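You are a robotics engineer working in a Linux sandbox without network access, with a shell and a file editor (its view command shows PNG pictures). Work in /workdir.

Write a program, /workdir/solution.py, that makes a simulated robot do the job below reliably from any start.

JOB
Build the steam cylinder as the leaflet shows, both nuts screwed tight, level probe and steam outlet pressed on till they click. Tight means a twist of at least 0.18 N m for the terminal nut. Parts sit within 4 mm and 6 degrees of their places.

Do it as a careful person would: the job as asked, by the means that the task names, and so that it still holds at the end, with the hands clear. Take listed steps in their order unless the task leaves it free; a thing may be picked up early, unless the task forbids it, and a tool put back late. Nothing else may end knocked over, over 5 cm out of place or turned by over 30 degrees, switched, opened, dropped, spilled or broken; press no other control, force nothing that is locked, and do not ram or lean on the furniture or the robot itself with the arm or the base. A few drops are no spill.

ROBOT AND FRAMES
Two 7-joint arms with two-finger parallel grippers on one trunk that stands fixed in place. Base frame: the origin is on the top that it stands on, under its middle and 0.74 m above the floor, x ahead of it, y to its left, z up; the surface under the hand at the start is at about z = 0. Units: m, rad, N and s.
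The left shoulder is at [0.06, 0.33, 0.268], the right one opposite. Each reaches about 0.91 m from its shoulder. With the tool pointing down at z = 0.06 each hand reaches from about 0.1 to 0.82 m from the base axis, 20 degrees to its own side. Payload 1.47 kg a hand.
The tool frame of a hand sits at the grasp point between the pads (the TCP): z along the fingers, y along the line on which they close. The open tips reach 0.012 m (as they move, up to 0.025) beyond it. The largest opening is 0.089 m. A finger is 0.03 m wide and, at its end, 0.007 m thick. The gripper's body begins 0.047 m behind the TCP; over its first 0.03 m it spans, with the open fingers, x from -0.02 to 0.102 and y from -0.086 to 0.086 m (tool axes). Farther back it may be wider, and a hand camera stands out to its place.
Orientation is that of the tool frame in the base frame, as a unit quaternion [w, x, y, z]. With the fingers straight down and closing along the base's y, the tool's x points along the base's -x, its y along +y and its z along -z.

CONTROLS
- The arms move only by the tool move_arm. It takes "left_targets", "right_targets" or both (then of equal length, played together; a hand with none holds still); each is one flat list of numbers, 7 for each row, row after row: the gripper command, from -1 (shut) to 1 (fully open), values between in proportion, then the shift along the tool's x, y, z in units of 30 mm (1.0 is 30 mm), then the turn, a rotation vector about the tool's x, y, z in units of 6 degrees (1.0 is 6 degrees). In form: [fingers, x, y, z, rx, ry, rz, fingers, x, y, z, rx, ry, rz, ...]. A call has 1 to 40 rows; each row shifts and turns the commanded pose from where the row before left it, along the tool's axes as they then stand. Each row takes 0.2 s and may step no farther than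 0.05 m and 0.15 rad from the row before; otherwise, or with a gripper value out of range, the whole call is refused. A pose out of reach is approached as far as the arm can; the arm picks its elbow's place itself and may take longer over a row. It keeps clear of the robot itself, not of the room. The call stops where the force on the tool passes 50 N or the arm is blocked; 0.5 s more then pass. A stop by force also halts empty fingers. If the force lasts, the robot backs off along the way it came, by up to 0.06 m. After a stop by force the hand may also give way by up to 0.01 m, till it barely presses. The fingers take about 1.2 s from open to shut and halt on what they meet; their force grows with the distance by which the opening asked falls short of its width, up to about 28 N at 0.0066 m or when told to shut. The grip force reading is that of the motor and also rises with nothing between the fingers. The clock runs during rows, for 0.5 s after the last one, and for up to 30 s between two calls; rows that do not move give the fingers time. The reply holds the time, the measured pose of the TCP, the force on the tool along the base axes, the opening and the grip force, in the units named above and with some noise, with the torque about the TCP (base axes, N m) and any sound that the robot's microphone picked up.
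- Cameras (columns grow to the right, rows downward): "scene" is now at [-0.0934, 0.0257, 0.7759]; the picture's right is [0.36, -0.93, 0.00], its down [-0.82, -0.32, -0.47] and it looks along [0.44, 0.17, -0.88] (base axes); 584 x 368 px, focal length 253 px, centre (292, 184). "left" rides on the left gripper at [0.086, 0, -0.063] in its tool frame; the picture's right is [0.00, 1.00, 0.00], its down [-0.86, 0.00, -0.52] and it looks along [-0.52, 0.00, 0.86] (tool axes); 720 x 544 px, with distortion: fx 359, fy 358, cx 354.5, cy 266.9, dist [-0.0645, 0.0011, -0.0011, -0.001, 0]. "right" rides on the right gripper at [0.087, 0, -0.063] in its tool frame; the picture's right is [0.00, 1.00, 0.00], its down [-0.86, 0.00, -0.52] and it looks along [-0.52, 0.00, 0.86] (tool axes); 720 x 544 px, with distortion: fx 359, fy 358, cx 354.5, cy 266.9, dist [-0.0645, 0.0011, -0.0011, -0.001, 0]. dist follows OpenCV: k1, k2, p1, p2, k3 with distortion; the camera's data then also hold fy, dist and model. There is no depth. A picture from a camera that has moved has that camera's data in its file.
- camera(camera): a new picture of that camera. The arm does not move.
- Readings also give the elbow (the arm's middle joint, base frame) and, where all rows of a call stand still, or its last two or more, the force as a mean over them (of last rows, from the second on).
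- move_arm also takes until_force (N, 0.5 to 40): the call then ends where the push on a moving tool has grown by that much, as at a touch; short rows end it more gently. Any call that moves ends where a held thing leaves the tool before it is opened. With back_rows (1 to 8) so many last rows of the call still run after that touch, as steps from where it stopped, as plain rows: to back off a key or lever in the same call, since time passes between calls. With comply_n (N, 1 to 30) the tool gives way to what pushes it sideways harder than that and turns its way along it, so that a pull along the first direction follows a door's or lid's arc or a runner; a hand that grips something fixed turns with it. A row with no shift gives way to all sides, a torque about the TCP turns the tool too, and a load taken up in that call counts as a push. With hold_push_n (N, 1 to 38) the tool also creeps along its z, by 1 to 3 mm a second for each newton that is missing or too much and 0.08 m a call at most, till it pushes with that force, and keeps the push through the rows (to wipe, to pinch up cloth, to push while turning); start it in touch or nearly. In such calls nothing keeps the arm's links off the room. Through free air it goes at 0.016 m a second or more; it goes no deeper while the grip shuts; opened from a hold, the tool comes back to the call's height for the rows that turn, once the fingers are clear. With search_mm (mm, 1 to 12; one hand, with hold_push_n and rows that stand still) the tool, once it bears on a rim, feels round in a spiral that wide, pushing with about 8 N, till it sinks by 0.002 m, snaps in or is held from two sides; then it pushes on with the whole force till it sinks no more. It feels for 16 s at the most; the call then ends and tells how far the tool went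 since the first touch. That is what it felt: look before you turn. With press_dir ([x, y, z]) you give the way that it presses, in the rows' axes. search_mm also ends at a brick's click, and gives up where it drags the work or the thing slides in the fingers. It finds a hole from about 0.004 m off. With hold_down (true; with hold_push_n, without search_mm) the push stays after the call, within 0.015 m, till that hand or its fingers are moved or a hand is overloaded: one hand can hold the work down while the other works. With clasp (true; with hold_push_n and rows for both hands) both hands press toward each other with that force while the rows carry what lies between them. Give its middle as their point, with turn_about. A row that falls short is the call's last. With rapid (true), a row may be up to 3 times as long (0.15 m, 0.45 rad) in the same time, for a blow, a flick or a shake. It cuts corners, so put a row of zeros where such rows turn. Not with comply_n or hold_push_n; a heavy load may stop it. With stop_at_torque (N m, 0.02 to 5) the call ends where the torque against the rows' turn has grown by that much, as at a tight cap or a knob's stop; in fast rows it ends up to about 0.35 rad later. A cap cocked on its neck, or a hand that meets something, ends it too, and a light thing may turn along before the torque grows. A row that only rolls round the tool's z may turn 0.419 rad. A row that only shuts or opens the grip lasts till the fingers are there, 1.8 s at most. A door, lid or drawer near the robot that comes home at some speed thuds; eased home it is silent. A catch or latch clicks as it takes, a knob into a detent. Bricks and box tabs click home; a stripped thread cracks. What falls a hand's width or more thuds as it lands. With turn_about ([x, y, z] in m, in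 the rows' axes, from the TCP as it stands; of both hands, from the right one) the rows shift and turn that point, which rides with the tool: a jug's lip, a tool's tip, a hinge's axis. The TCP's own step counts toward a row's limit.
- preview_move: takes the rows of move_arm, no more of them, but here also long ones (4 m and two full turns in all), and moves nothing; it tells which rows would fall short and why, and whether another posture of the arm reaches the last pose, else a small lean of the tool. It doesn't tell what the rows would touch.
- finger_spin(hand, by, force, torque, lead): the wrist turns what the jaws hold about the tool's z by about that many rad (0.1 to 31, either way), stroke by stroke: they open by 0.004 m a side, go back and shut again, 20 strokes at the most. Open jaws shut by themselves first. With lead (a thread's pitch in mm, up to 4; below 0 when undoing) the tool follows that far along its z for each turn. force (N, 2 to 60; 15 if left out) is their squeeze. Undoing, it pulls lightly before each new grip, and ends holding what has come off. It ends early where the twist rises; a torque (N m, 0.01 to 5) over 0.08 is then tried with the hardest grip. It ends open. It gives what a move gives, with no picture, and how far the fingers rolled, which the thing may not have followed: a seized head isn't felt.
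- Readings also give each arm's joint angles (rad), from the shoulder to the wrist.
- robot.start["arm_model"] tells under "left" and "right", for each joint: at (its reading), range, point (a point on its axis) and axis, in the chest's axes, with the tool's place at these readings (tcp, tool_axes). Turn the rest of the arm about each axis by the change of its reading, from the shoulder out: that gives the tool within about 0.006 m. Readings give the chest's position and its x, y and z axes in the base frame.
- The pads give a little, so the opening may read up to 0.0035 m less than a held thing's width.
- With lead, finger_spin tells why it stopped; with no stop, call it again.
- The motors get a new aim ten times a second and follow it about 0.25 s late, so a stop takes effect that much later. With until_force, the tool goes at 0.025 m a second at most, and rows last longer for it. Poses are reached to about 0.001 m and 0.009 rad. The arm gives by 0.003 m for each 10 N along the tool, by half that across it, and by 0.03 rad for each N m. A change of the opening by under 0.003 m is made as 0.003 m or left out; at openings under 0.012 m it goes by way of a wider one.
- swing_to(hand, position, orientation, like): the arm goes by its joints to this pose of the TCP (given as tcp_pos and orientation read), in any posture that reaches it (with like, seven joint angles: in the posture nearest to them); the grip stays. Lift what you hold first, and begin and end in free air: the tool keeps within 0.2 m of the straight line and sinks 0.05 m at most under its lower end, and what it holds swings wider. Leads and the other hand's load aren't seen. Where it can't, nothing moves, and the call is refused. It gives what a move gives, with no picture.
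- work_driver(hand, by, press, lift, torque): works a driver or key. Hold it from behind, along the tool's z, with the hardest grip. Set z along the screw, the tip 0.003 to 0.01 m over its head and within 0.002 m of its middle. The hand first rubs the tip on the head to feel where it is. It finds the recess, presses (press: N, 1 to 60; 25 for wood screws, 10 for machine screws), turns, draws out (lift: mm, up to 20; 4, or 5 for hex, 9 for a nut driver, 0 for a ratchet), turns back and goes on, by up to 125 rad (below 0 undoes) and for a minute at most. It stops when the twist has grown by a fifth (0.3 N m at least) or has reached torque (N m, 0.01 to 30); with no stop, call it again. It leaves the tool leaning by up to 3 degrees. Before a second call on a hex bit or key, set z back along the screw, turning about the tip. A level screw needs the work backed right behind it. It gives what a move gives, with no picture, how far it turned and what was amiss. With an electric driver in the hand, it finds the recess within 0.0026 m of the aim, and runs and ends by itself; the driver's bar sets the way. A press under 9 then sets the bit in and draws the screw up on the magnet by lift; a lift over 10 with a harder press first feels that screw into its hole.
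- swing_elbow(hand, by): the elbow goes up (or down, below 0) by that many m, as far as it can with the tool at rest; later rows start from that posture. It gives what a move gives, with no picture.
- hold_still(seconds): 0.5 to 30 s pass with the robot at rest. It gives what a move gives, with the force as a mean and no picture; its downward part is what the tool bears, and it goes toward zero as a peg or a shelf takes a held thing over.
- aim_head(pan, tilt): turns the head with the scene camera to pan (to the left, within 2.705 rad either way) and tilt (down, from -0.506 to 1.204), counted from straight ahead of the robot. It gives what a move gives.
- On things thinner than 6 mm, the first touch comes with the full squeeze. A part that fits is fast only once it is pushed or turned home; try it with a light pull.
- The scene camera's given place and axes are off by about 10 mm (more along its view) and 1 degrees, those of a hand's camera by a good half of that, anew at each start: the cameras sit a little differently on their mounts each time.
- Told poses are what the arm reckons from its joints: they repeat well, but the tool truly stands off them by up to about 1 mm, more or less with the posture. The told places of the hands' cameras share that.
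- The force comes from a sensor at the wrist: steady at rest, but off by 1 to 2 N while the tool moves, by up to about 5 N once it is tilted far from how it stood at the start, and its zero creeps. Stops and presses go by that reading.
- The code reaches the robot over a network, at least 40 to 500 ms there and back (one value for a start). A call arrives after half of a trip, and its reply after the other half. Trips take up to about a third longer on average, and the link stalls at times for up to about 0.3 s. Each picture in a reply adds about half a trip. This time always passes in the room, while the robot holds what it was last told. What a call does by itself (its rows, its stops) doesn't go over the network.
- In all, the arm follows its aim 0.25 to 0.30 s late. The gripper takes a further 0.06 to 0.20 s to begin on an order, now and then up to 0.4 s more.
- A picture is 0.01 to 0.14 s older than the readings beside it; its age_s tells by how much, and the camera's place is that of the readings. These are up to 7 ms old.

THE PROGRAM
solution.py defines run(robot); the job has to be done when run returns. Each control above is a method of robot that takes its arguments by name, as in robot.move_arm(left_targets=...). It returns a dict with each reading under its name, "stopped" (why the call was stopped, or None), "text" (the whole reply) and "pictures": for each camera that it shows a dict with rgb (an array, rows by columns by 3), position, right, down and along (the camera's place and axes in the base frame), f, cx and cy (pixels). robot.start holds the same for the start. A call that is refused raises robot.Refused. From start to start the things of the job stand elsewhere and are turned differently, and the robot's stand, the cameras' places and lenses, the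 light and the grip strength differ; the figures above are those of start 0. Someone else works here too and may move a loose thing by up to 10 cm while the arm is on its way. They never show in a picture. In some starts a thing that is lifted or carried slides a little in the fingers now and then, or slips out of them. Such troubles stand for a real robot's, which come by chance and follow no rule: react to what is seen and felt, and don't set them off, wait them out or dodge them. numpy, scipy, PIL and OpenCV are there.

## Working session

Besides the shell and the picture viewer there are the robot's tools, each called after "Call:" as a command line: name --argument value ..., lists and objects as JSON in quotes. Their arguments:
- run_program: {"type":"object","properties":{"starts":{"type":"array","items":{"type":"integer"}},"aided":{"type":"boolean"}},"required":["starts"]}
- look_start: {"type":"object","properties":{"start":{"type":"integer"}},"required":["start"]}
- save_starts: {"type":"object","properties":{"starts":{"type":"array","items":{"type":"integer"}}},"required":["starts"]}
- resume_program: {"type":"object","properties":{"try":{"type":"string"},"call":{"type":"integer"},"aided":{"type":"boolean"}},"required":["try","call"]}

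Start 0 reads:
time_s: 0.0
left_tcp_pos: [0.3411, 0.1922, 0.3556]
left_orientation: [-0.001, 0.0, 1.0, 0.001]
left_wrist_force: [0.0, 0.0, 0.0]
left_torque: [0.0, 0.0, 0.0]
left_gripper_width: 0.0889
left_grasp_force: 0.0
left_joint angles: [1.197, -0.661, -0.499, 2.168, -0.298, 1.576, -2.353]
left_elbow: [0.0311, 0.4729, 0.527]
right_tcp_pos: [0.3763, -0.1086, 0.3908]
right_orientation: [0.001, -0.001, 1.0, 0.001]
right_wrist_force: [0.0, 0.0, 0.0]
right_torque: [0.0, 0.0, 0.0]
right_gripper_width: 0.0889
right_grasp_force: 0.0
right_joint angles: [0.958, -0.305, -0.279, 1.871, -0.082, 1.562, -2.454]
right_elbow: [0.0489, -0.371, 0.5631]
chest position: [0.0001, -0.0001, 0.2679]
chest axes: [[1.0, 0.0, 0.0], [0.0, 1.0, 0.0], [0.0, 0.0, 1.0]]
head pan, tilt: [0.367, 1.082]
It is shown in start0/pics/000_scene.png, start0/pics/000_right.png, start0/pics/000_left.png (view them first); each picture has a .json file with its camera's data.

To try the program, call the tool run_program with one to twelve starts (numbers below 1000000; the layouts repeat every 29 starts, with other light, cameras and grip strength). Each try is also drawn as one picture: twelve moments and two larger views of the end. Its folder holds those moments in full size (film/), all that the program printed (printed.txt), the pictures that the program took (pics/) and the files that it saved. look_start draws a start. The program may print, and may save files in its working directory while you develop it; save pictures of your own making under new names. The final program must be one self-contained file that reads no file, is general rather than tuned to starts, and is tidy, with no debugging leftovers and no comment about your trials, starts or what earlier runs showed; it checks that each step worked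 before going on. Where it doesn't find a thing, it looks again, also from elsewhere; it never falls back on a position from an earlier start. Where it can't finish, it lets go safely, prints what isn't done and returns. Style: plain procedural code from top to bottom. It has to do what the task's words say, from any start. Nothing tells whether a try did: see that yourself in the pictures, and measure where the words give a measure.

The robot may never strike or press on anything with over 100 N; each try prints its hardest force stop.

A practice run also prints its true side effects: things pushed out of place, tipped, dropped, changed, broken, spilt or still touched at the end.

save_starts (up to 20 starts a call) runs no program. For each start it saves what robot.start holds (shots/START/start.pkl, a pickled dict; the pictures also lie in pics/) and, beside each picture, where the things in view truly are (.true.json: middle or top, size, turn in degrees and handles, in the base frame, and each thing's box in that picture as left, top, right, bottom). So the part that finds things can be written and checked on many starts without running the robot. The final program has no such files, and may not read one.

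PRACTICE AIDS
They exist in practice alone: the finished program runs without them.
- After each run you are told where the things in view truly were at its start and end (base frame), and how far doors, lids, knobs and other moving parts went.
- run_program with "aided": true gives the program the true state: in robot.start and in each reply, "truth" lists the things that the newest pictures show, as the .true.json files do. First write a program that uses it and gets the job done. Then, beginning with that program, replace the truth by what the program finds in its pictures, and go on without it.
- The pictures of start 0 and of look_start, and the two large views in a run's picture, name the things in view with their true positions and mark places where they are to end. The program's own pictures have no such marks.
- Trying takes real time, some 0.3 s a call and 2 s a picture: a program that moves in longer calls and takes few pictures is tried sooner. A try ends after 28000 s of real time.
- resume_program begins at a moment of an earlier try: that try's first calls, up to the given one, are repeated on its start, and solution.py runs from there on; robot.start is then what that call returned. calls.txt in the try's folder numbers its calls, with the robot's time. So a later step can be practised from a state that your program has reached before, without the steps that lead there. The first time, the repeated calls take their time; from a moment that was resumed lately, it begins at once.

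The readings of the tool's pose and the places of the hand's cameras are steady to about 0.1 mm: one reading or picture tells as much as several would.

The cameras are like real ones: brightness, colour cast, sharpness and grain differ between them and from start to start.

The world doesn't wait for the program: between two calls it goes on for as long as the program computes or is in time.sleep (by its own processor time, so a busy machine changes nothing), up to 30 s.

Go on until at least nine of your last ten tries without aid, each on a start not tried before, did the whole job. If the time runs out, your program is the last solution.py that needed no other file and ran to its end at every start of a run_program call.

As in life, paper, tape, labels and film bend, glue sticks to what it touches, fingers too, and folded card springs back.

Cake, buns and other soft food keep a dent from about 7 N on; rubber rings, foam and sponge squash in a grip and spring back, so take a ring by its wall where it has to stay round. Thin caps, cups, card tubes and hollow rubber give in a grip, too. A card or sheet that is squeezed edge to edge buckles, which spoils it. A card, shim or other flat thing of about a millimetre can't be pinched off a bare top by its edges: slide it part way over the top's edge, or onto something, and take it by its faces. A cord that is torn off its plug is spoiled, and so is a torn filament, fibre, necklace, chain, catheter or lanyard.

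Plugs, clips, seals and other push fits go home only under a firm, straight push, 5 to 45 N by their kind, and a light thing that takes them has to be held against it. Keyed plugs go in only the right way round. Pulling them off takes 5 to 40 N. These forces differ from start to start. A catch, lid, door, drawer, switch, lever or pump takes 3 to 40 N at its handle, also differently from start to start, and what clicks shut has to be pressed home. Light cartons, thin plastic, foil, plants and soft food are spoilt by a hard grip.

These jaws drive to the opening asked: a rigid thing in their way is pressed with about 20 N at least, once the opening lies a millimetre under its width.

```bash
cd /workdir; ls -laR . | head -50; cat start0/pics/*.json; nproc; free -g; python3 -c "import cv2, scipy, numpy; print(cv2.__version__, scipy.__version__, numpy.__version__)"
```

```text
.:
total 16
drwxr-xr-x  4 agent agent 4096 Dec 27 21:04 .
drwxr-xr-x 22 root  root  4096 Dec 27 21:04 ..
drwxr-xr-x  2 agent agent 4096 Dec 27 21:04 pics
drwxr-xr-x  3 agent agent 4096 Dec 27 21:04 start0

./pics:
total 8
drwxr-xr-x 2 agent agent 4096 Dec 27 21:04 .
drwxr-xr-x 4 agent agent 4096 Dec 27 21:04 ..

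./start0:
total 12
drwxr-xr-x 3 agent agent 4096 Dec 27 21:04 .
drwxr-xr-x 4 agent agent 4096 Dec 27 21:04 ..
drwxr-xr-x 2 agent agent 4096 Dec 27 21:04 pics

./start0/pics:
total 1476
drwxr-xr-x 2 agent agent   4096 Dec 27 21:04 .
drwxr-xr-x 3 agent agent   4096 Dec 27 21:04 ..
-rw-r--r-- 1 agent agent    274 Jan  1  1970 000_left.json
-rw-r--r-- 1 agent agent 616324 Jan  1  1970 000_left.png
-rw-r--r-- 1 agent agent    274 Jan  1  1970 000_right.json
-rw-r--r-- 1 agent agent 549007 Jan  1  1970 000_right.png
-rw-r--r-- 1 agent agent    198 Jan  1  1970 000_scene.json
-rw-r--r-- 1 agent agent 316175 Jan  1  1970 000_scene.png
{"position": [0.2557, 0.1927, 0.4187], "right": [0.0013, 1.0, 0.0029], "down": [0.8563, -0.0026, 0.5164], "along": [0.5164, 0.0018, -0.8563], "f": 359.0, "cx": 354.5, "cy": 266.9, "fy": 358.0, "dist": [-0.0645, 0.0011, -0.0011, -0.001, 0], "model": "radial", "age_s": 0.024}{"position": [0.2905, -0.1086, 0.453], "right": [-0.0014, 1.0, 0.0027], "down": [0.8551, -0.0002, 0.5186], "along": [0.5186, 0.0031, -0.8551], "f": 359.0, "cx": 354.5, "cy": 266.9, "fy": 358.0, "dist": [-0.0645, 0.0011, -0.0011, -0.001, 0], "model": "radial", "age_s": 0.04}{"position": [-0.0934, 0.0257, 0.7759], "right": [0.3591, -0.9333, 0.0], "down": [-0.8242, -0.3171, -0.4693], "along": [0.438, 0.1685, -0.8831], "f": 252.9, "cx": 292.0, "cy": 184.0, "age_s": 0.049}2
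               total        used        free      shared  buff/cache   available
Mem:               3           0           3           0           0           3
Swap:              0           0           0
4.12.0 1.16.1 2.3.5
```

View /workdir/start0/pics/000_scene.png

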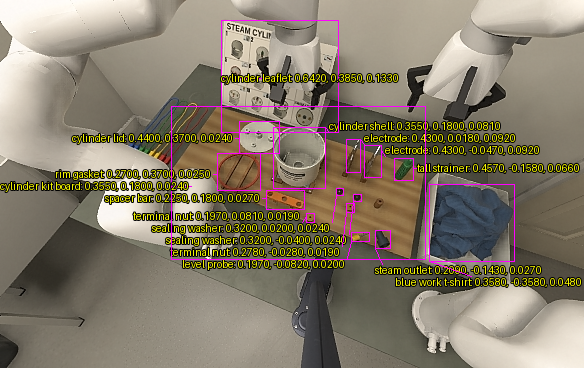

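View /workdir/start0/pics/000_right.png

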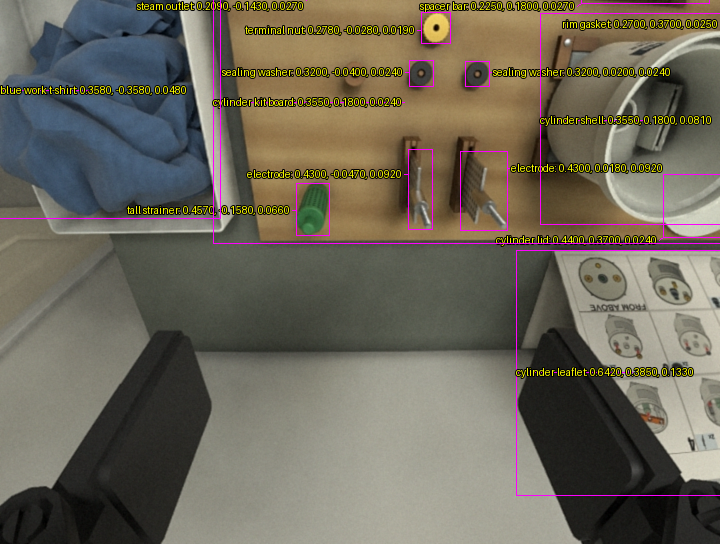

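View /workdir/start0/pics/000_left.png

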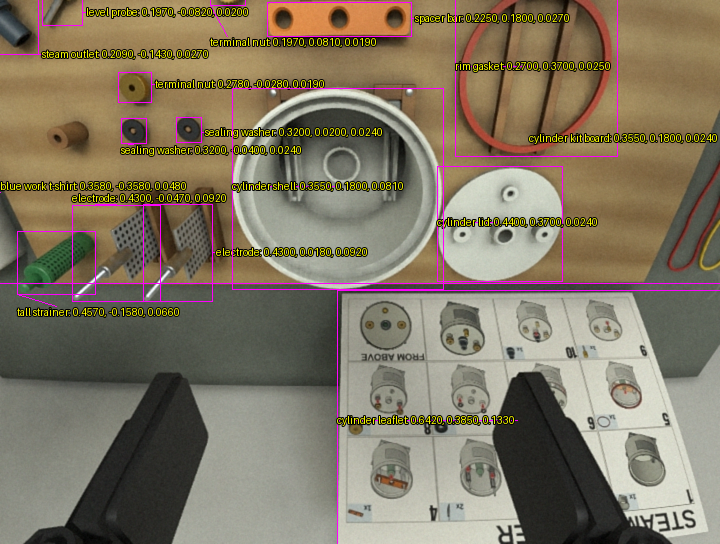

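Call:
save_starts --starts '[0,1,2,3,4,5,6,7,8,9,10,11,12,13,14]'

```text
shots/0: start.pkl, pics/000_scene.true.json, pics/000_right.true.json, pics/000_left.true.json
shots/1: start.pkl, pics/000_scene.true.json, pics/000_right.true.json, pics/000_left.true.json
shots/2: start.pkl, pics/000_scene.true.json, pics/000_right.true.json, pics/000_left.true.json
shots/3: start.pkl, pics/000_scene.true.json, pics/000_right.true.json, pics/000_left.true.json
shots/4: start.pkl, pics/000_scene.true.json, pics/000_right.true.json, pics/000_left.true.json
shots/5: start.pkl, pics/000_scene.true.json, pics/000_right.true.json, pics/000_left.true.json
shots/6: start.pkl, pics/000_scene.true.json, pics/000_right.true.json, pics/000_left.true.json
shots/7: start.pkl, pics/000_scene.true.json, pics/000_right.true.json, pics/000_left.true.json
shots/8: start.pkl, pics/000_scene.true.json, pics/000_right.true.json, pics/000_left.true.json
shots/9: start.pkl, pics/000_scene.true.json, pics/000_right.true.json, pics/000_left.true.json
shots/10: start.pkl, pics/000_scene.true.json, pics/000_right.true.json, pics/000_left.true.json
shots/11: start.pkl, pics/000_scene.true.json, pics/000_right.true.json, pics/000_left.true.json
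shots/12: start.pkl, pics/000_scene.true.json, pics/000_right.true.json, pics/000_left.true.json
shots/13: start.pkl, pics/000_scene.true.json, pics/000_right.true.json, pics/000_left.true.json
shots/14: start.pkl, pics/000_scene.true.json, pics/000_right.true.json, pics/000_left.true.json
```

Call:
look_start --start 1

```text
time_s: 0.0
left_tcp_pos: [0.3743, 0.2724, 0.3028]
left_orientation: [0.0, -0.001, 1.0, 0.0]
left_wrist_force: [0.0, 0.0, 0.0]
left_torque: [0.0, 0.0, 0.0]
left_gripper_width: 0.0888
left_grasp_force: 0.1
left_joint angles: [1.368, -0.915, -0.784, 2.283, -0.593, 1.597, -2.335]
left_elbow: [0.054, 0.543, 0.476]
right_tcp_pos: [0.3768, -0.1064, 0.3049]
right_orientation: [0.0, -0.001, 1.0, 0.0]
right_wrist_force: [0.0, 0.0, 0.0]
right_torque: [0.0, 0.0, 0.0]
right_gripper_width: 0.0888
right_grasp_force: 0.2
right_joint angles: [0.824, -0.316, -0.18, 2.135, -0.058, 1.318, -2.475]
right_elbow: [0.0391, -0.3669, 0.5631]
chest position: [0.0001, 0.0001, 0.2678]
chest axes: [[1.0, 0.0004, 0.0], [-0.0004, 1.0, 0.0], [0.0, 0.0, 1.0]]
head pan, tilt: [0.197, 1.068]
pictures: runs/002_start1/pics/000_scene.png, runs/002_start1/pics/000_right.png, runs/002_start1/pics/000_left.png
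```

Call:
save_starts --starts '[15,16,17,18,19,20,21,22,23,24,25,26,27,28]'

```text
shots/15: start.pkl, pics/000_scene.true.json, pics/000_right.true.json, pics/000_left.true.json
shots/16: start.pkl, pics/000_scene.true.json, pics/000_right.true.json, pics/000_left.true.json
shots/17: start.pkl, pics/000_scene.true.json, pics/000_right.true.json, pics/000_left.true.json
shots/18: start.pkl, pics/000_scene.true.json, pics/000_right.true.json, pics/000_left.true.json
shots/19: start.pkl, pics/000_scene.true.json, pics/000_right.true.json, pics/000_left.true.json
shots/20: start.pkl, pics/000_scene.true.json, pics/000_right.true.json, pics/000_left.true.json
shots/21: start.pkl, pics/000_scene.true.json, pics/000_right.true.json, pics/000_left.true.json
shots/22: start.pkl, pics/000_scene.true.json, pics/000_right.true.json, pics/000_left.true.json
shots/23: start.pkl, pics/000_scene.true.json, pics/000_right.true.json, pics/000_left.true.json
shots/24: start.pkl, pics/000_scene.true.json, pics/000_right.true.json, pics/000_left.true.json
shots/25: start.pkl, pics/000_scene.true.json, pics/000_right.true.json, pics/000_left.true.json
shots/26: start.pkl, pics/000_scene.true.json, pics/000_right.true.json, pics/000_left.true.json
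shots/27: start.pkl, pics/000_scene.true.json, pics/000_right.true.json, pics/000_left.true.json
shots/28: start.pkl, pics/000_scene.true.json, pics/000_right.true.json, pics/000_left.true.json
```

```bash
cd /workdir; ls -R shots/0; cat shots/0/pics/000_scene.true.json; echo; cat shots/1/pics/000_scene.true.json; python3 -c "
import pickle
d=pickle.load(open('shots/0/start.pkl','rb'))
for k,v in d.items():
    if k!='pictures': print(k, repr(v)[:3000])
for k,v in d['pictures'].items(): print(k, {a:(b if a!='rgb' else b.shape) for a,b in v.items()})
"
```

```text
shots/0:
pics
start.pkl

shots/0/pics:
000_left.json
000_left.png
000_left.true.json
000_right.json
000_right.png
000_right.true.json
000_scene.json
000_scene.png
000_scene.true.json
{"time_s": 0.0, "things": [{"name": "tall strainer", "centre": [0.457, -0.158, 0.066], "size": [0.03, 0.03, 0.108], "yaw": 125.0, "tilt": 0, "foot_top_z": [0.012, 0.12], "box": [394, 158, 413, 180]}, {"name": "electrode", "centre": [0.43, 0.018, 0.092], "size": [0.014, 0.06, 0.16], "yaw": -90.0, "tilt": 1, "foot_top_z": [0.012, 0.172], "box": [346, 139, 360, 172]}, {"name": "electrode", "centre": [0.43, -0.047, 0.092], "size": [0.014, 0.06, 0.16], "yaw": -90.0, "tilt": 1, "foot_top_z": [0.012, 0.172], "box": [364, 145, 381, 177]}, {"name": "spacer bar", "centre": [0.225, 0.18, 0.027], "size": [0.126, 0.026, 0.01], "yaw": -90.0, "tilt": 0, "foot_top_z": [0.022, 0.032], "box": [266, 190, 304, 209]}, {"name": "rim gasket", "centre": [0.27, 0.37, 0.025], "size": [0.151, 0.151, 0.005], "yaw": -90.0, "tilt": 0, "foot_top_z": [0.022, 0.027], "box": [217, 153, 260, 190]}, {"name": "cylinder lid", "centre": [0.44, 0.37, 0.024], "size": [0.151, 0.151, 0.024], "yaw": -90.0, "tilt": 0, "foot_top_z": [0.012, 0.036], "box": [239, 121, 279, 153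]}, {"name": "sealing washer", "centre": [0.32, 0.02, 0.024], "size": [0.024, 0.024, 0.005], "yaw": -90.0, "tilt": 0, "foot_top_z": [0.021, 0.026], "box": [336, 188, 343, 195]}, {"name": "sealing washer", "centre": [0.32, -0.04, 0.024], "size": [0.024, 0.024, 0.005], "yaw": -90.0, "tilt": 0, "foot_top_z": [0.021, 0.026], "box": [353, 194, 361, 201]}, {"name": "terminal nut", "centre": [0.197, 0.081, 0.019], "size": [0.026, 0.026, 0.014], "yaw": -178.0, "tilt": 0, "foot_top_z": [0.012, 0.026], "box": [306, 213, 314, 222]}, {"name": "terminal nut", "centre": [0.278, -0.028, 0.019], "size": [0.026, 0.026, 0.014], "yaw": -131.0, "tilt": 0, "foot_top_z": [0.012, 0.026], "box": [346, 203, 354, 212]}, {"name": "level probe", "centre": [0.197, -0.082, 0.02], "size": [0.016, 0.016, 0.056], "yaw": 41.0, "tilt": 90, "foot_top_z": [0.01, 0.029], "box": [351, 232, 369, 241]}, {"name": "steam outlet", "centre": [0.209, -0.143, 0.027], "size": [0.034, 0.032, 0.046], "yaw": 124.0, "tilt": 101, "foot_top_z": [0.007, 0.047], "box": [375, 230, 390, 248]}, {"name": "cylinder shell", "centre": [0.355, 0.18, 0.081], "size": [0.161, 0.161, 0.137], "yaw": -90.0, "tilt": 0, "foot_top_z": [0.012, 0.149], "box": [273, 127, 325, 188]}, {"name": "cylinder kit board", "centre": [0.355, 0.18, 0.024], "size": [0.84, 0.34, 0.048], "yaw": -90.0, "tilt": 0, "foot_top_z": [0.0, 0.048], "box": [171, 106, 425, 259]}, {"name": "blue work t-shirt", "centre": [0.358, -0.358, 0.048], "corners": [[0.21, -0.294, 0.011], [0.257, -0.443, 0.006], [0.433, -0.422, 0.065], [0.429, -0.268, 0.008]], "top_z": 0.148, "own_corners": [[0.349, -0.265, 0.009], [0.377, -0.369, 0.006], [0.228, -0.278, 0.016], [0.417, -0.289, 0.005]], "lies_open": 0.12, "neck": [0.325, -0.467, 0.009], "box": [429, 184, 514, 261]}, {"name": "cylinder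 leaflet", "centre": [0.642, 0.385, 0.133], "size": [0.42, 0.193, 0.265], "yaw": -90.0, "tilt": 0, "foot_top_z": [0.0, 0.265], "box": [221, 20, 338, 132]}]}
{"time_s": 0.0, "things": [{"name": "tall strainer", "centre": [0.459, 0.012, 0.066], "size": [0.03, 0.03, 0.108], "yaw": 2.0, "tilt": 0, "foot_top_z": [0.012, 0.12], "box": [317, 132, 329, 157]}, {"name": "electrode", "centre": [0.43, -0.032, 0.092], "size": [0.014, 0.06, 0.16], "yaw": -90.0, "tilt": 1, "foot_top_z": [0.012, 0.172], "box": [332, 131, 342, 167]}, {"name": "electrode", "centre": [0.43, -0.097, 0.092], "size": [0.014, 0.06, 0.16], "yaw": -90.0, "tilt": 1, "foot_top_z": [0.012, 0.172], "box": [352, 135, 365, 170]}, {"name": "spacer bar", "centre": [0.225, 0.13, 0.027], "size": [0.126, 0.026, 0.01], "yaw": -90.0, "tilt": 0, "foot_top_z": [0.022, 0.032], "box": [251, 199, 293, 215]}, {"name": "rim gasket", "centre": [0.27, 0.32, 0.025], "size": [0.151, 0.151, 0.005], "yaw": -90.0, "tilt": 0, "foot_top_z": [0.022, 0.027], "box": [193, 164, 241, 206]}, {"name": "cylinder lid", "centre": [0.44, 0.32, 0.024], "size": [0.151, 0.151, 0.024], "yaw": -90.0, "tilt": 0, "foot_top_z": [0.012, 0.036], "box": [211, 126, 254, 162]}, {"name": "sealing washer", "centre": [0.32, -0.03, 0.024], "size": [0.024, 0.024, 0.005], "yaw": -90.0, "tilt": 0, "foot_top_z": [0.021, 0.026], "box": [325, 185, 333, 193]}, {"name": "sealing washer", "centre": [0.32, -0.09, 0.024], "size": [0.024, 0.024, 0.005], "yaw": -90.0, "tilt": 0, "foot_top_z": [0.021, 0.026], "box": [344, 189, 352, 196]}, {"name": "terminal nut", "centre": [0.286, -0.208, 0.019], "size": [0.026, 0.026, 0.014], "yaw": -99.0, "tilt": 0, "foot_top_z": [0.012, 0.026], "box": [381, 205, 390, 214]}, {"name": "terminal nut", "centre": [0.174, 0.098, 0.013], "size": [0.026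, 0.026, 0.014], "yaw": 75.0, "tilt": 90, "foot_top_z": [-0.003, 0.029], "box": [274, 223, 284, 231]}, {"name": "level probe", "centre": [0.291, -0.264, 0.02], "size": [0.016, 0.016, 0.056], "yaw": 64.0, "tilt": 90, "foot_top_z": [0.01, 0.029], "box": [399, 203, 411, 218]}, {"name": "steam outlet", "centre": [0.195, -0.13, 0.027], "size": [0.034, 0.032, 0.046], "yaw": -143.0, "tilt": 101, "foot_top_z": [0.007, 0.047], "box": [349, 223, 368, 239]}, {"name": "cylinder shell", "centre": [0.355, 0.13, 0.081], "size": [0.161, 0.161, 0.137], "yaw": -90.0, "tilt": 0, "foot_top_z": [0.012, 0.149], "box": [251, 127, 308, 191]}, {"name": "cylinder kit board", "centre": [0.355, 0.13, 0.024], "size": [0.84, 0.34, 0.048], "yaw": -90.0, "tilt": 0, "foot_top_z": [0.0, 0.048], "box": [145, 116, 412, 248]}, {"name": "cylinder leaflet", "centre": [0.637, 0.345, 0.133], "size": [0.42, 0.193, 0.265], "yaw": -90.0, "tilt": 0, "foot_top_z": [0.0, 0.265], "box": [172, 28, 300, 128]}, {"name": "blue work t-shirt", "centre": [0.358, -0.408, 0.048], "corners": [[0.21, -0.344, 0.011], [0.257, -0.493, 0.006], [0.433, -0.471, 0.065], [0.429, -0.318, 0.008]], "top_z": 0.148, "own_corners": [[0.349, -0.315, 0.009], [0.377, -0.418, 0.006], [0.228, -0.327, 0.016], [0.417, -0.339, 0.005]], "lies_open": 0.12, "neck": [0.326, -0.517, 0.009], "box": [427, 163, 505, 241]}]}stopped None
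text 'time_s: 0.0\nleft_tcp_pos: [0.3411, 0.1922, 0.3556]\nleft_orientation: [-0.001, 0.0, 1.0, 0.001]\nleft_wrist_force: [0.0, 0.0, 0.0]\nleft_torque: [0.0, 0.0, 0.0]\nleft_gripper_width: 0.0889\nleft_grasp_force: 0.0\nleft_joint angles: [1.197, -0.661, -0.499, 2.168, -0.298, 1.576, -2.353]\nleft_elbow: [0.0311, 0.4729, 0.527]\nright_tcp_pos: [0.3763, -0.1086, 0.3908]\nright_orientation: [0.001, -0.001, 1.0, 0.001]\nright_wrist_force: [0.0, 0.0, 0.0]\nright_torque: [0.0, 0.0, 0.0]\nright_gripper_width: 0.0889\nright_grasp_force: 0.0\nright_joint angles: [0.958, -0.305, -0.279, 1.871, -0.082, 1.562, -2.454]\nright_elbow: [0.0489, -0.371, 0.5631]\nchest position: [0.0001, -0.0001, 0.2679]\nchest axes: [[1.0, 0.0, 0.0], [0.0, 1.0, 0.0], [0.0, 0.0, 1.0]]\nhead pan, tilt: [0.367, 1.082]'
time_s 0.0
left_tcp_pos [0.3411, 0.1922, 0.3556]
left_orientation [-0.001, 0.0, 1.0, 0.001]
left_wrist_force [0.0, 0.0, 0.0]
left_torque [0.0, 0.0, 0.0]
left_gripper_width 0.0889
left_grasp_force 0.0
left_joint angles [1.197, -0.661, -0.499, 2.168, -0.298, 1.576, -2.353]
left_elbow [0.0311, 0.4729, 0.527]
right_tcp_pos [0.3763, -0.1086, 0.3908]
right_orientation [0.001, -0.001, 1.0, 0.001]
right_wrist_force [0.0, 0.0, 0.0]
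right_torque [0.0, 0.0, 0.0]
right_gripper_width 0.0889
right_grasp_force 0.0
right_joint angles [0.958, -0.305, -0.279, 1.871, -0.082, 1.562, -2.454]
right_elbow [0.0489, -0.371, 0.5631]
chest position [0.0001, -0.0001, 0.2679]
chest axes [[1.0, 0.0, 0.0], [0.0, 1.0, 0.0], [0.0, 0.0, 1.0]]
head pan, tilt [0.367, 1.082]
arm_model {'left': {'at': [1.19642, -0.66218, -0.49864, 2.16822, -0.29897, 1.57568, -2.35218], 'range': [[-3.05433, 3.05433], [-2.02458, 2.05949], [-3.05433, 3.05433], [-0.05236, 3.15905], [-3.05433, 3.05433], [-1.65806, 3.10669], [-3.05433, 3.05433]], 'point': [[0.06, 0.33, 0.0], [0.06, 0.33, 0.0], [-0.0059, 0.4977, 0.2311], [0.0308, 0.473, 0.2595], [0.2879, 0.2459, 0.3345], [0.2879, 0.2459, 0.3345], [0.3413, 0.1921, 0.2373]], 'axis': [[0.0, 0.0, -1.0], [0.9307, 0.3657, 0.0], [0.2248, -0.5722, -0.7887], [0.6795, 0.6722, -0.294], [-0.7039, 0.7103, -0.0027], [0.7103, 0.7039, 0.0005], [0.0011, -0.0019, 1.0]], 'slides': [False, False, False, False, False, False, False], 'tcp': [0.3411, 0.1924, 0.0875], 'tool_axes': [[-1.0, 0.0006, 0.0011], [0.0006, 1.0, 0.0019], [-0.0011, 0.0019, -1.0]]}, 'right': {'at': [0.95784, -0.30473, -0.27995, 1.87152, -0.08238, 1.56155, -2.45323], 'range': [[-3.05433, 3.05433], [-2.02458, 2.05949], [-3.05433, 3.05433], [-0.05236, 3.15905], [-3.05433, 3.05433], [-1.65806, 3.10669], [-3.05433, 3.05433]], 'point': [[0.06, -0.33, 0.0], [0.06, -0.33, 0.0], [0.0094, -0.4019, 0.2795], [0.049, -0.3709, 0.2947], [0.3175, -0.1573, 0.3695], [0.3175, -0.1573, 0.3695], [0.3762, -0.1087, 0.2726]], 'axis': [[0.0, 0.0, 1.0], [-0.8179, 0.5753, 0.0], [-0.1727, -0.2455, 0.9539], [-0.6345, 0.7685, 0.0829], [0.7708, 0.6371, -0.0071], [-0.6371, 0.7708, 0.0006], [0.0013, 0.0018, -1.0]], 'slides': [False, False, False, False, False, False, False], 'tcp': [0.3764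, -0.1084, 0.1228], 'tool_axes': [[-1.0, -0.0024, -0.0013], [-0.0024, 1.0, 0.0018], [0.0013, 0.0018, -1.0]]}}
scene {'position': array([-0.0934,  0.0257,  0.7759]), 'right': array([ 0.3591, -0.9333,  0.    ]), 'down': array([-0.8242, -0.3171, -0.4693]), 'along': array([ 0.438 ,  0.1685, -0.8831]), 'f': 252.9, 'cx': 292.0, 'cy': 184.0, 'age_s': 0.049, 'rgb': (368, 584, 3)}
right {'position': array([ 0.2905, -0.1086,  0.453 ]), 'right': array([-0.0014,  1.    ,  0.0027]), 'down': array([ 8.551e-01, -2.000e-04,  5.186e-01]), 'along': array([ 0.5186,  0.0031, -0.8551]), 'f': 359.0, 'cx': 354.5, 'cy': 266.9, 'fy': 358.0, 'dist': array([-0.0645,  0.0011, -0.0011, -0.001 ,  0.    ]), 'model': 'radial', 'age_s': 0.04, 'rgb': (544, 720, 3)}
left {'position': array([0.2557, 0.1927, 0.4187]), 'right': array([0.0013, 1.    , 0.0029]), 'down': array([ 0.8563, -0.0026,  0.5164]), 'along': array([ 0.5164,  0.0018, -0.8563]), 'f': 359.0, 'cx': 354.5, 'cy': 266.9, 'fy': 358.0, 'dist': array([-0.0645,  0.0011, -0.0011, -0.001 ,  0.    ]), 'model': 'radial', 'age_s': 0.024, 'rgb': (544, 720, 3)}
```

View /workdir/runs/002_start1/pics/000_scene.png

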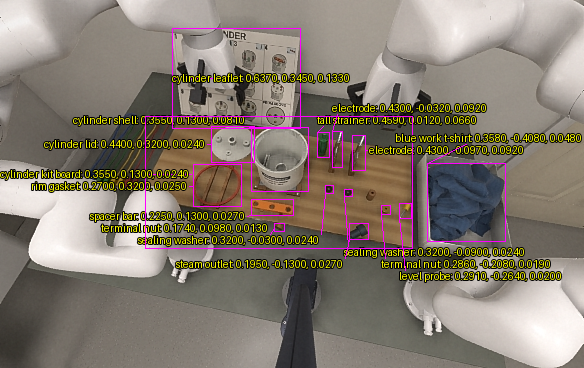

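```bash
cd /workdir; cat > tab.py <<'E'
import json,glob
for s in range(29):
    th={}
    seen=[]
    for c in ['scene','left','right']:
        for t in json.load(open(f'shots/{s}/pics/000_{c}.true.json'))['things']:
            key=(t['name'],tuple(t['centre']))
            if key in seen: continue
            seen.append(key)
            th.setdefault(t['name'],[]).append(t)
    sh=th['cylinder shell'][0]['centre']
    print('== start',s,'shell',sh,th['cylinder shell'][0]['yaw'], 'others', [k for k in th if k not in ('tall strainer','electrode','spacer bar','rim gasket','cylinder lid','sealing washer','terminal nut','level probe','steam outlet','cylinder shell','cylinder kit board','cylinder leaflet')])
    for n in th:
        if n in('blue work t-shirt','cylinder shell'): continue
        print('   ',n.ljust(20),' | '.join('%.3f %.3f z%.3f yaw%s tilt%s sz%s'%(t['centre'][0]-sh[0],t['centre'][1]-sh[1],t['centre'][2],t.get('yaw'),t.get('tilt'),t.get('size')) for t in th[n]))
E
python3 tab.py | head -120
```

```text
== start 0 shell [0.355, 0.18, 0.081] -90.0 others ['blue work t-shirt']
    tall strainer        0.102 -0.338 z0.066 yaw125.0 tilt0 sz[0.03, 0.03, 0.108]
    electrode            0.075 -0.162 z0.092 yaw-90.0 tilt1 sz[0.014, 0.06, 0.16] | 0.075 -0.227 z0.092 yaw-90.0 tilt1 sz[0.014, 0.06, 0.16]
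    spacer bar           -0.130 0.000 z0.027 yaw-90.0 tilt0 sz[0.126, 0.026, 0.01]
    rim gasket           -0.085 0.190 z0.025 yaw-90.0 tilt0 sz[0.151, 0.151, 0.005]
    cylinder lid         0.085 0.190 z0.024 yaw-90.0 tilt0 sz[0.151, 0.151, 0.024]
    sealing washer       -0.035 -0.160 z0.024 yaw-90.0 tilt0 sz[0.024, 0.024, 0.005] | -0.035 -0.220 z0.024 yaw-90.0 tilt0 sz[0.024, 0.024, 0.005]
    terminal nut         -0.158 -0.099 z0.019 yaw-178.0 tilt0 sz[0.026, 0.026, 0.014] | -0.077 -0.208 z0.019 yaw-131.0 tilt0 sz[0.026, 0.026, 0.014]
    level probe          -0.158 -0.262 z0.020 yaw41.0 tilt90 sz[0.016, 0.016, 0.056]
    steam outlet         -0.146 -0.323 z0.027 yaw124.0 tilt101 sz[0.034, 0.032, 0.046]
    cylinder kit board   0.000 0.000 z0.024 yaw-90.0 tilt0 sz[0.84, 0.34, 0.048]
    cylinder leaflet     0.287 0.205 z0.133 yaw-90.0 tilt0 sz[0.42, 0.193, 0.265]
== start 1 shell [0.355, 0.13, 0.081] -90.0 others ['blue work t-shirt']
    tall strainer        0.104 -0.118 z0.066 yaw2.0 tilt0 sz[0.03, 0.03, 0.108]
    electrode            0.075 -0.162 z0.092 yaw-90.0 tilt1 sz[0.014, 0.06, 0.16] | 0.075 -0.227 z0.092 yaw-90.0 tilt1 sz[0.014, 0.06, 0.16]
    spacer bar           -0.130 0.000 z0.027 yaw-90.0 tilt0 sz[0.126, 0.026, 0.01]
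    rim gasket           -0.085 0.190 z0.025 yaw-90.0 tilt0 sz[0.151, 0.151, 0.005]
    cylinder lid         0.085 0.190 z0.024 yaw-90.0 tilt0 sz[0.151, 0.151, 0.024]
    sealing washer       -0.035 -0.160 z0.024 yaw-90.0 tilt0 sz[0.024, 0.024, 0.005] | -0.035 -0.220 z0.024 yaw-90.0 tilt0 sz[0.024, 0.024, 0.005]
    terminal nut         -0.069 -0.338 z0.019 yaw-99.0 tilt0 sz[0.026, 0.026, 0.014] | -0.181 -0.032 z0.013 yaw75.0 tilt90 sz[0.026, 0.026, 0.014]
    level probe          -0.064 -0.394 z0.020 yaw64.0 tilt90 sz[0.016, 0.016, 0.056]
    steam outlet         -0.160 -0.260 z0.027 yaw-143.0 tilt101 sz[0.034, 0.032, 0.046]
    cylinder kit board   0.000 0.000 z0.024 yaw-90.0 tilt0 sz[0.84, 0.34, 0.048]
    cylinder leaflet     0.282 0.215 z0.133 yaw-90.0 tilt0 sz[0.42, 0.193, 0.265]
== start 2 shell [0.355, 0.18, 0.081] -90.0 others ['blue work t-shirt']
    tall strainer        0.042 -0.303 z0.066 yaw-64.0 tilt0 sz[0.03, 0.03, 0.108]
    electrode            0.075 -0.162 z0.092 yaw-90.0 tilt1 sz[0.014, 0.06, 0.16] | 0.075 -0.227 z0.092 yaw-90.0 tilt1 sz[0.014, 0.06, 0.16]
    spacer bar           -0.130 0.000 z0.027 yaw-90.0 tilt0 sz[0.126, 0.026, 0.01]
    rim gasket           -0.085 0.190 z0.025 yaw-90.0 tilt0 sz[0.151, 0.151, 0.005]
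    cylinder lid         0.085 0.190 z0.024 yaw-90.0 tilt0 sz[0.151, 0.151, 0.024]
    sealing washer       -0.035 -0.160 z0.024 yaw-90.0 tilt0 sz[0.024, 0.024, 0.005] | -0.035 -0.220 z0.024 yaw-90.0 tilt0 sz[0.024, 0.024, 0.005]
    terminal nut         -0.138 -0.359 z0.019 yaw-109.0 tilt0 sz[0.026, 0.026, 0.014] | -0.168 -0.105 z0.019 yaw-145.0 tilt0 sz[0.026, 0.026, 0.014]
    level probe          -0.154 -0.242 z0.020 yaw-38.0 tilt90 sz[0.016, 0.016, 0.056]
    steam outlet         -0.131 -0.194 z0.027 yaw-84.0 tilt101 sz[0.034, 0.032, 0.046]
    cylinder kit board   0.000 0.000 z0.024 yaw-90.0 tilt0 sz[0.84, 0.34, 0.048]
    cylinder leaflet     0.287 0.203 z0.133 yaw-89.0 tilt0 sz[0.42, 0.193, 0.265]
== start 3 shell [0.355, 0.18, 0.081] -90.0 others ['blue work t-shirt', 'white laundry tote']
    tall strainer        0.115 -0.267 z0.066 yaw16.0 tilt0 sz[0.03, 0.03, 0.108]
    electrode            0.075 -0.162 z0.092 yaw-90.0 tilt1 sz[0.014, 0.06, 0.16] | 0.075 -0.227 z0.092 yaw-90.0 tilt1 sz[0.014, 0.06, 0.16]
    spacer bar           -0.130 0.000 z0.027 yaw-90.0 tilt0 sz[0.126, 0.026, 0.01]
    rim gasket           -0.085 0.190 z0.025 yaw-90.0 tilt0 sz[0.151, 0.151, 0.005]
    cylinder lid         0.085 0.190 z0.024 yaw-90.0 tilt0 sz[0.151, 0.151, 0.024]
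    sealing washer       -0.035 -0.160 z0.024 yaw-90.0 tilt0 sz[0.024, 0.024, 0.005] | -0.035 -0.220 z0.024 yaw-90.0 tilt0 sz[0.024, 0.024, 0.005]
    terminal nut         -0.082 -0.130 z0.019 yaw-9.0 tilt0 sz[0.026, 0.026, 0.014] | -0.128 -0.347 z0.019 yaw-71.0 tilt0 sz[0.026, 0.026, 0.014]
    level probe          -0.184 -0.306 z0.008 yaw-161.0 tilt90 sz[0.016, 0.016, 0.056]
    steam outlet         -0.149 -0.108 z0.027 yaw-106.0 tilt101 sz[0.034, 0.032, 0.046]
    cylinder kit board   0.000 0.000 z0.024 yaw-90.0 tilt0 sz[0.84, 0.34, 0.048]
    white laundry tote   -0.020 -0.546 z0.038 yaw-180.0 tilt0 sz[0.29, 0.212, 0.075]
== start 4 shell [0.355, 0.23, 0.081] -90.0 others ['blue work t-shirt']
    tall strainer        0.145 -0.252 z0.066 yaw-155.0 tilt0 sz[0.03, 0.03, 0.108]
    electrode            0.075 -0.162 z0.092 yaw-90.0 tilt1 sz[0.014, 0.06, 0.16] | 0.075 -0.227 z0.092 yaw-90.0 tilt1 sz[0.014, 0.06, 0.16]
    spacer bar           -0.130 0.000 z0.027 yaw-90.0 tilt0 sz[0.126, 0.026, 0.01]
    rim gasket           -0.085 0.190 z0.025 yaw-90.0 tilt0 sz[0.151, 0.151, 0.005]
    cylinder lid         0.085 0.190 z0.024 yaw-90.0 tilt0 sz[0.151, 0.151, 0.024]
    sealing washer       -0.035 -0.160 z0.024 yaw-90.0 tilt0 sz[0.024, 0.024, 0.005] | -0.035 -0.220 z0.024 yaw-90.0 tilt0 sz[0.024, 0.024, 0.005]
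    terminal nut         -0.143 -0.122 z0.019 yaw-131.0 tilt0 sz[0.026, 0.026, 0.014] | -0.198 -0.226 z0.007 yaw-44.0 tilt180 sz[0.026, 0.026, 0.014]
    level probe          -0.060 -0.327 z0.020 yaw86.0 tilt90 sz[0.016, 0.016, 0.056]
    steam outlet         -0.157 -0.287 z0.027 yaw62.0 tilt101 sz[0.034, 0.032, 0.046]
    cylinder kit board   0.000 0.000 z0.024 yaw-90.0 tilt0 sz[0.84, 0.34, 0.048]
    cylinder leaflet     0.289 0.173 z0.133 yaw-89.0 tilt0 sz[0.42, 0.193, 0.265]
== start 5 shell [0.355, 0.13, 0.081] -90.0 others ['blue work t-shirt', 'white laundry tote']
    tall strainer        0.007 -0.398 z0.066 yaw14.0 tilt0 sz[0.03, 0.03, 0.108]
    electrode            0.075 -0.162 z0.092 yaw-90.0 tilt1 sz[0.014, 0.06, 0.16] | 0.075 -0.227 z0.092 yaw-90.0 tilt1 sz[0.014, 0.06, 0.16]
    spacer bar           -0.130 0.000 z0.027 yaw-90.0 tilt0 sz[0.126, 0.026, 0.01]
    rim gasket           -0.085 0.190 z0.025 yaw-90.0 tilt0 sz[0.151, 0.151, 0.005]
    cylinder lid         0.085 0.190 z0.024 yaw-90.0 tilt0 sz[0.151, 0.151, 0.024]
    sealing washer       -0.035 -0.160 z0.024 yaw-90.0 tilt0 sz[0.024, 0.024, 0.005] | -0.035 -0.220 z0.024 yaw-90.0 tilt0 sz[0.024, 0.024, 0.005]
    terminal nut         -0.111 -0.103 z0.019 yaw41.0 tilt0 sz[0.026, 0.026, 0.014] | -0.145 -0.202 z0.019 yaw-89.0 tilt0 sz[0.026, 0.026, 0.014]
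    level probe          -0.045 -0.359 z0.020 yaw-35.0 tilt90 sz[0.016, 0.016, 0.056]
    steam outlet         -0.176 -0.271 z0.022 yaw63.0 tilt76 sz[0.034, 0.032, 0.046]
    cylinder kit board   0.000 0.000 z0.024 yaw-90.0 tilt0 sz[0.84, 0.34, 0.048]
    white laundry tote   -0.020 -0.546 z0.038 yaw-180.0 tilt0 sz[0.29, 0.212, 0.075]
== start 6 shell [0.355, 0.18, 0.081] -90.0 others ['blue work t-shirt']
    tall strainer        0.142 -0.236 z0.066 yaw8.0 tilt0 sz[0.03, 0.03, 0.108]
    electrode            0.075 -0.162 z0.092 yaw-90.0 tilt1 sz[0.014, 0.06, 0.16] | 0.075 -0.227 z0.092 yaw-90.0 tilt1 sz[0.014, 0.06, 0.16]
    spacer bar           -0.130 0.000 z0.027 yaw-90.0 tilt0 sz[0.126, 0.026, 0.01]
    rim gasket           -0.085 0.190 z0.025 yaw-90.0 tilt0 sz[0.151, 0.151, 0.005]
    cylinder lid         0.085 0.190 z0.024 yaw-90.0 tilt0 sz[0.151, 0.151, 0.024]
    sealing washer       -0.035 -0.160 z0.024 yaw-90.0 tilt0 sz[0.024, 0.024, 0.005] | -0.035 -0.220 z0.024 yaw-90.0 tilt0 sz[0.024, 0.024, 0.005]
    terminal nut         -0.015 -0.350 z0.019 yaw167.0 tilt0 sz[0.026, 0.026, 0.014] | -0.095 -0.297 z0.019 yaw177.0 tilt0 sz[0.026, 0.026, 0.014]
    level probe          -0.139 -0.348 z0.020 yaw-8.0 tilt90 sz[0.016, 0.016, 0.056]
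    steam outlet         -0.082 -0.380 z0.027 yaw177.0 tilt101 sz[0.034, 0.032, 0.046]
    cylinder kit board   0.000 0.000 z0.024 yaw-90.0 tilt0 sz[0.84, 0.34, 0.048]
    cylinder leaflet     0.283 0.202 z0.133 yaw-90.0 tilt0 sz[0.42, 0.193, 0.265]
== start 7 shell [0.355, 0.18, 0.081] -90.0 others ['blue work t-shirt']
    tall strainer        0.226 -0.105 z0.015 yaw-89.0 tilt90 sz[0.03, 0.03, 0.108]
    electrode            0.075 -0.162 z0.092 yaw-90.0 tilt1 sz[0.014, 0.06, 0.16] | 0.075 -0.227 z0.092 yaw-90.0 tilt1 sz[0.014, 0.06, 0.16]
    spacer bar           -0.130 0.000 z0.027 yaw-90.0 tilt0 sz[0.126, 0.026, 0.01]
    rim gasket           -0.085 0.190 z0.025 yaw-90.0 tilt0 sz[0.151, 0.151, 0.005]
    cylinder lid         0.085 0.190 z0.024 yaw-90.0 tilt0 sz[0.151, 0.151, 0.024]
    sealing washer       -0.035 -0.160 z0.024 yaw-90.0 tilt0 sz[0.024, 0.024, 0.005] | -0.035 -0.220 z0.024 yaw-90.0 tilt0 sz[0.024, 0.024, 0.005]
    terminal nut         -0.133 -0.341 z0.019 yaw-97.0 tilt0 sz[0.026, 0.026, 0.014] | -0.072 -0.353 z0.019 yaw-112.0 tilt0 sz[0.026, 0.026, 0.014]
    level probe          -0.018 -0.258 z0.020 yaw-61.0 tilt90 sz[0.016, 0.016, 0.056]
    steam outlet         -0.130 -0.163 z0.027 yaw-81.0 tilt101 sz[0.034, 0.032, 0.046]
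    cylinder kit board   0.000 0.000 z0.024 yaw-90.0 tilt0 sz[0.84, 0.34, 0.048]
    cylinder leaflet     0.286 0.187 z0.133 yaw-91.0 tilt0 sz[0.42, 0.193, 0.265]
== start 8 shell [0.355, 0.18, 0.081] -90.0 others ['blue work t-shirt']
    tall strainer        0.041 -0.314 z0.066 yaw178.0 tilt0 sz[0.03, 0.03, 0.108]
    electrode            0.075 -0.162 z0.092 yaw-90.0 tilt1 sz[0.014, 0.06, 0.16] | 0.075 -0.227 z0.092 yaw-90.0 tilt1 sz[0.014, 0.06, 0.16]
    spacer bar           -0.130 0.000 z0.027 yaw-90.0 tilt0 sz[0.126, 0.026, 0.01]
    rim gasket           -0.085 0.190 z0.025 yaw-90.0 tilt0 sz[0.151, 0.151, 0.005]
    cylinder lid         0.085 0.190 z0.024 yaw-90.0 tilt0 sz[0.151, 0.151, 0.024]
    sealing washer       -0.035 -0.160 z0.024 yaw-90.0 tilt0 sz[0.024, 0.024, 0.005] | -0.035 -0.220 z0.024 yaw-90.0 tilt0 sz[0.024, 0.024, 0.005]
    terminal nut         -0.155 -0.253 z0.019 yaw36.0 tilt0 sz[0.026, 0.026, 0.014] | -0.041 -0.337 z0.019 yaw34.0 tilt0 sz[0.026, 0.026, 0.014]
    level probe          -0.067 -0.176 z0.020 yaw0.0 tilt90 sz[0.016, 0.016, 0.056]
    steam outlet         -0.166 -0.137 z0.026 yaw-39.0 tilt106 sz[0.034, 0.032, 0.046]
    cylinder kit board   0.000 0.000 z0.024 yaw-90.0 tilt0 sz[0.84, 0.34, 0.048]
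    cylinder leaflet     0.288 0.260 z0.133 yaw-91.0 tilt0 sz[0.42, 0.193, 0.265]
== start 9 shell [0.355, 0.18, 0.081] -90.0 others ['blue work t-shirt', 'white laundry tote']
    tall strainer        0.076 -0.377 z0.066 yaw-156.0 tilt0 sz[0.03, 0.03, 0.108]
    electrode            0.075 -0.162 z0.092 yaw-90.0 tilt1 sz[0.014, 0.06, 0.16] | 0.075 -0.227 z0.092 yaw-90.0 tilt1 sz[0.014, 0.06, 0.16]
    spacer bar           -0.130 0.000 z0.027 yaw-90.0 tilt0 sz[0.126, 0.026, 0.01]
    rim gasket           -0.085 0.190 z0.025 yaw-90.0 tilt0 sz[0.151, 0.151, 0.005]
    cylinder lid         0.085 0.190 z0.024 yaw-90.0 tilt0 sz[0.151, 0.151, 0.024]
    sealing washer       -0.035 -0.160 z0.024 yaw-90.0 tilt0 sz[0.024, 0.024, 0.005] | -0.035 -0.220 z0.024 yaw-90.0 tilt0 sz[0.024, 0.024, 0.005]
    terminal nut         -0.134 -0.294 z0.019 yaw11.0 tilt0 sz[0.026, 0.026, 0.014] | -0.097 -0.242 z0.019 yaw165.0 tilt0 sz[0.026, 0.026, 0.014]
    level probe          -0.138 -0.337 z0.020 yaw55.0 tilt90 sz[0.016, 0.016, 0.056]
    steam outlet         -0.027 -0.263 z0.027 yaw-103.0 tilt101 sz[0.034, 0.032, 0.046]
    cylinder kit board   0.000 0.000 z0.024 yaw-90.0 tilt0 sz[0.84, 0.34, 0.048]
    white laundry tote   -0.020 -0.546 z0.038 yaw-180.0 tilt0 sz[0.29, 0.212, 0.075]Traceback (most recent call last):
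  File "/workdir/tab.py", line 15, in <module>
    print('   ',n.ljust(20),' | '.join('%.3f %.3f z%.3f yaw%s tilt%s sz%s'%(t['centre'][0]-sh[0],t['centre'][1]-sh[1],t['centre'][2],t.get('yaw'),t.get('tilt'),t.get('size')) for t in th[n]))
    ~~~~~^^^^^^^^^^^^^^^^^^^^^^^^^^^^^^^^^^^^^^^^^^^^^^^^^^^^^^^^^^^^^^^^^^^^^^^^^^^^^^^^^^^^^^^^^^^^^^^^^^^^^^^^^^^^^^^^^^^^^^^^^^^^^^^^^^^^^^^^^^^^^^^^^^^^^^^^^^^^^^^^^^^^^^^^^^^^^^^^^^^^^^
BrokenPipeError: [Errno 32] Broken pipe
```

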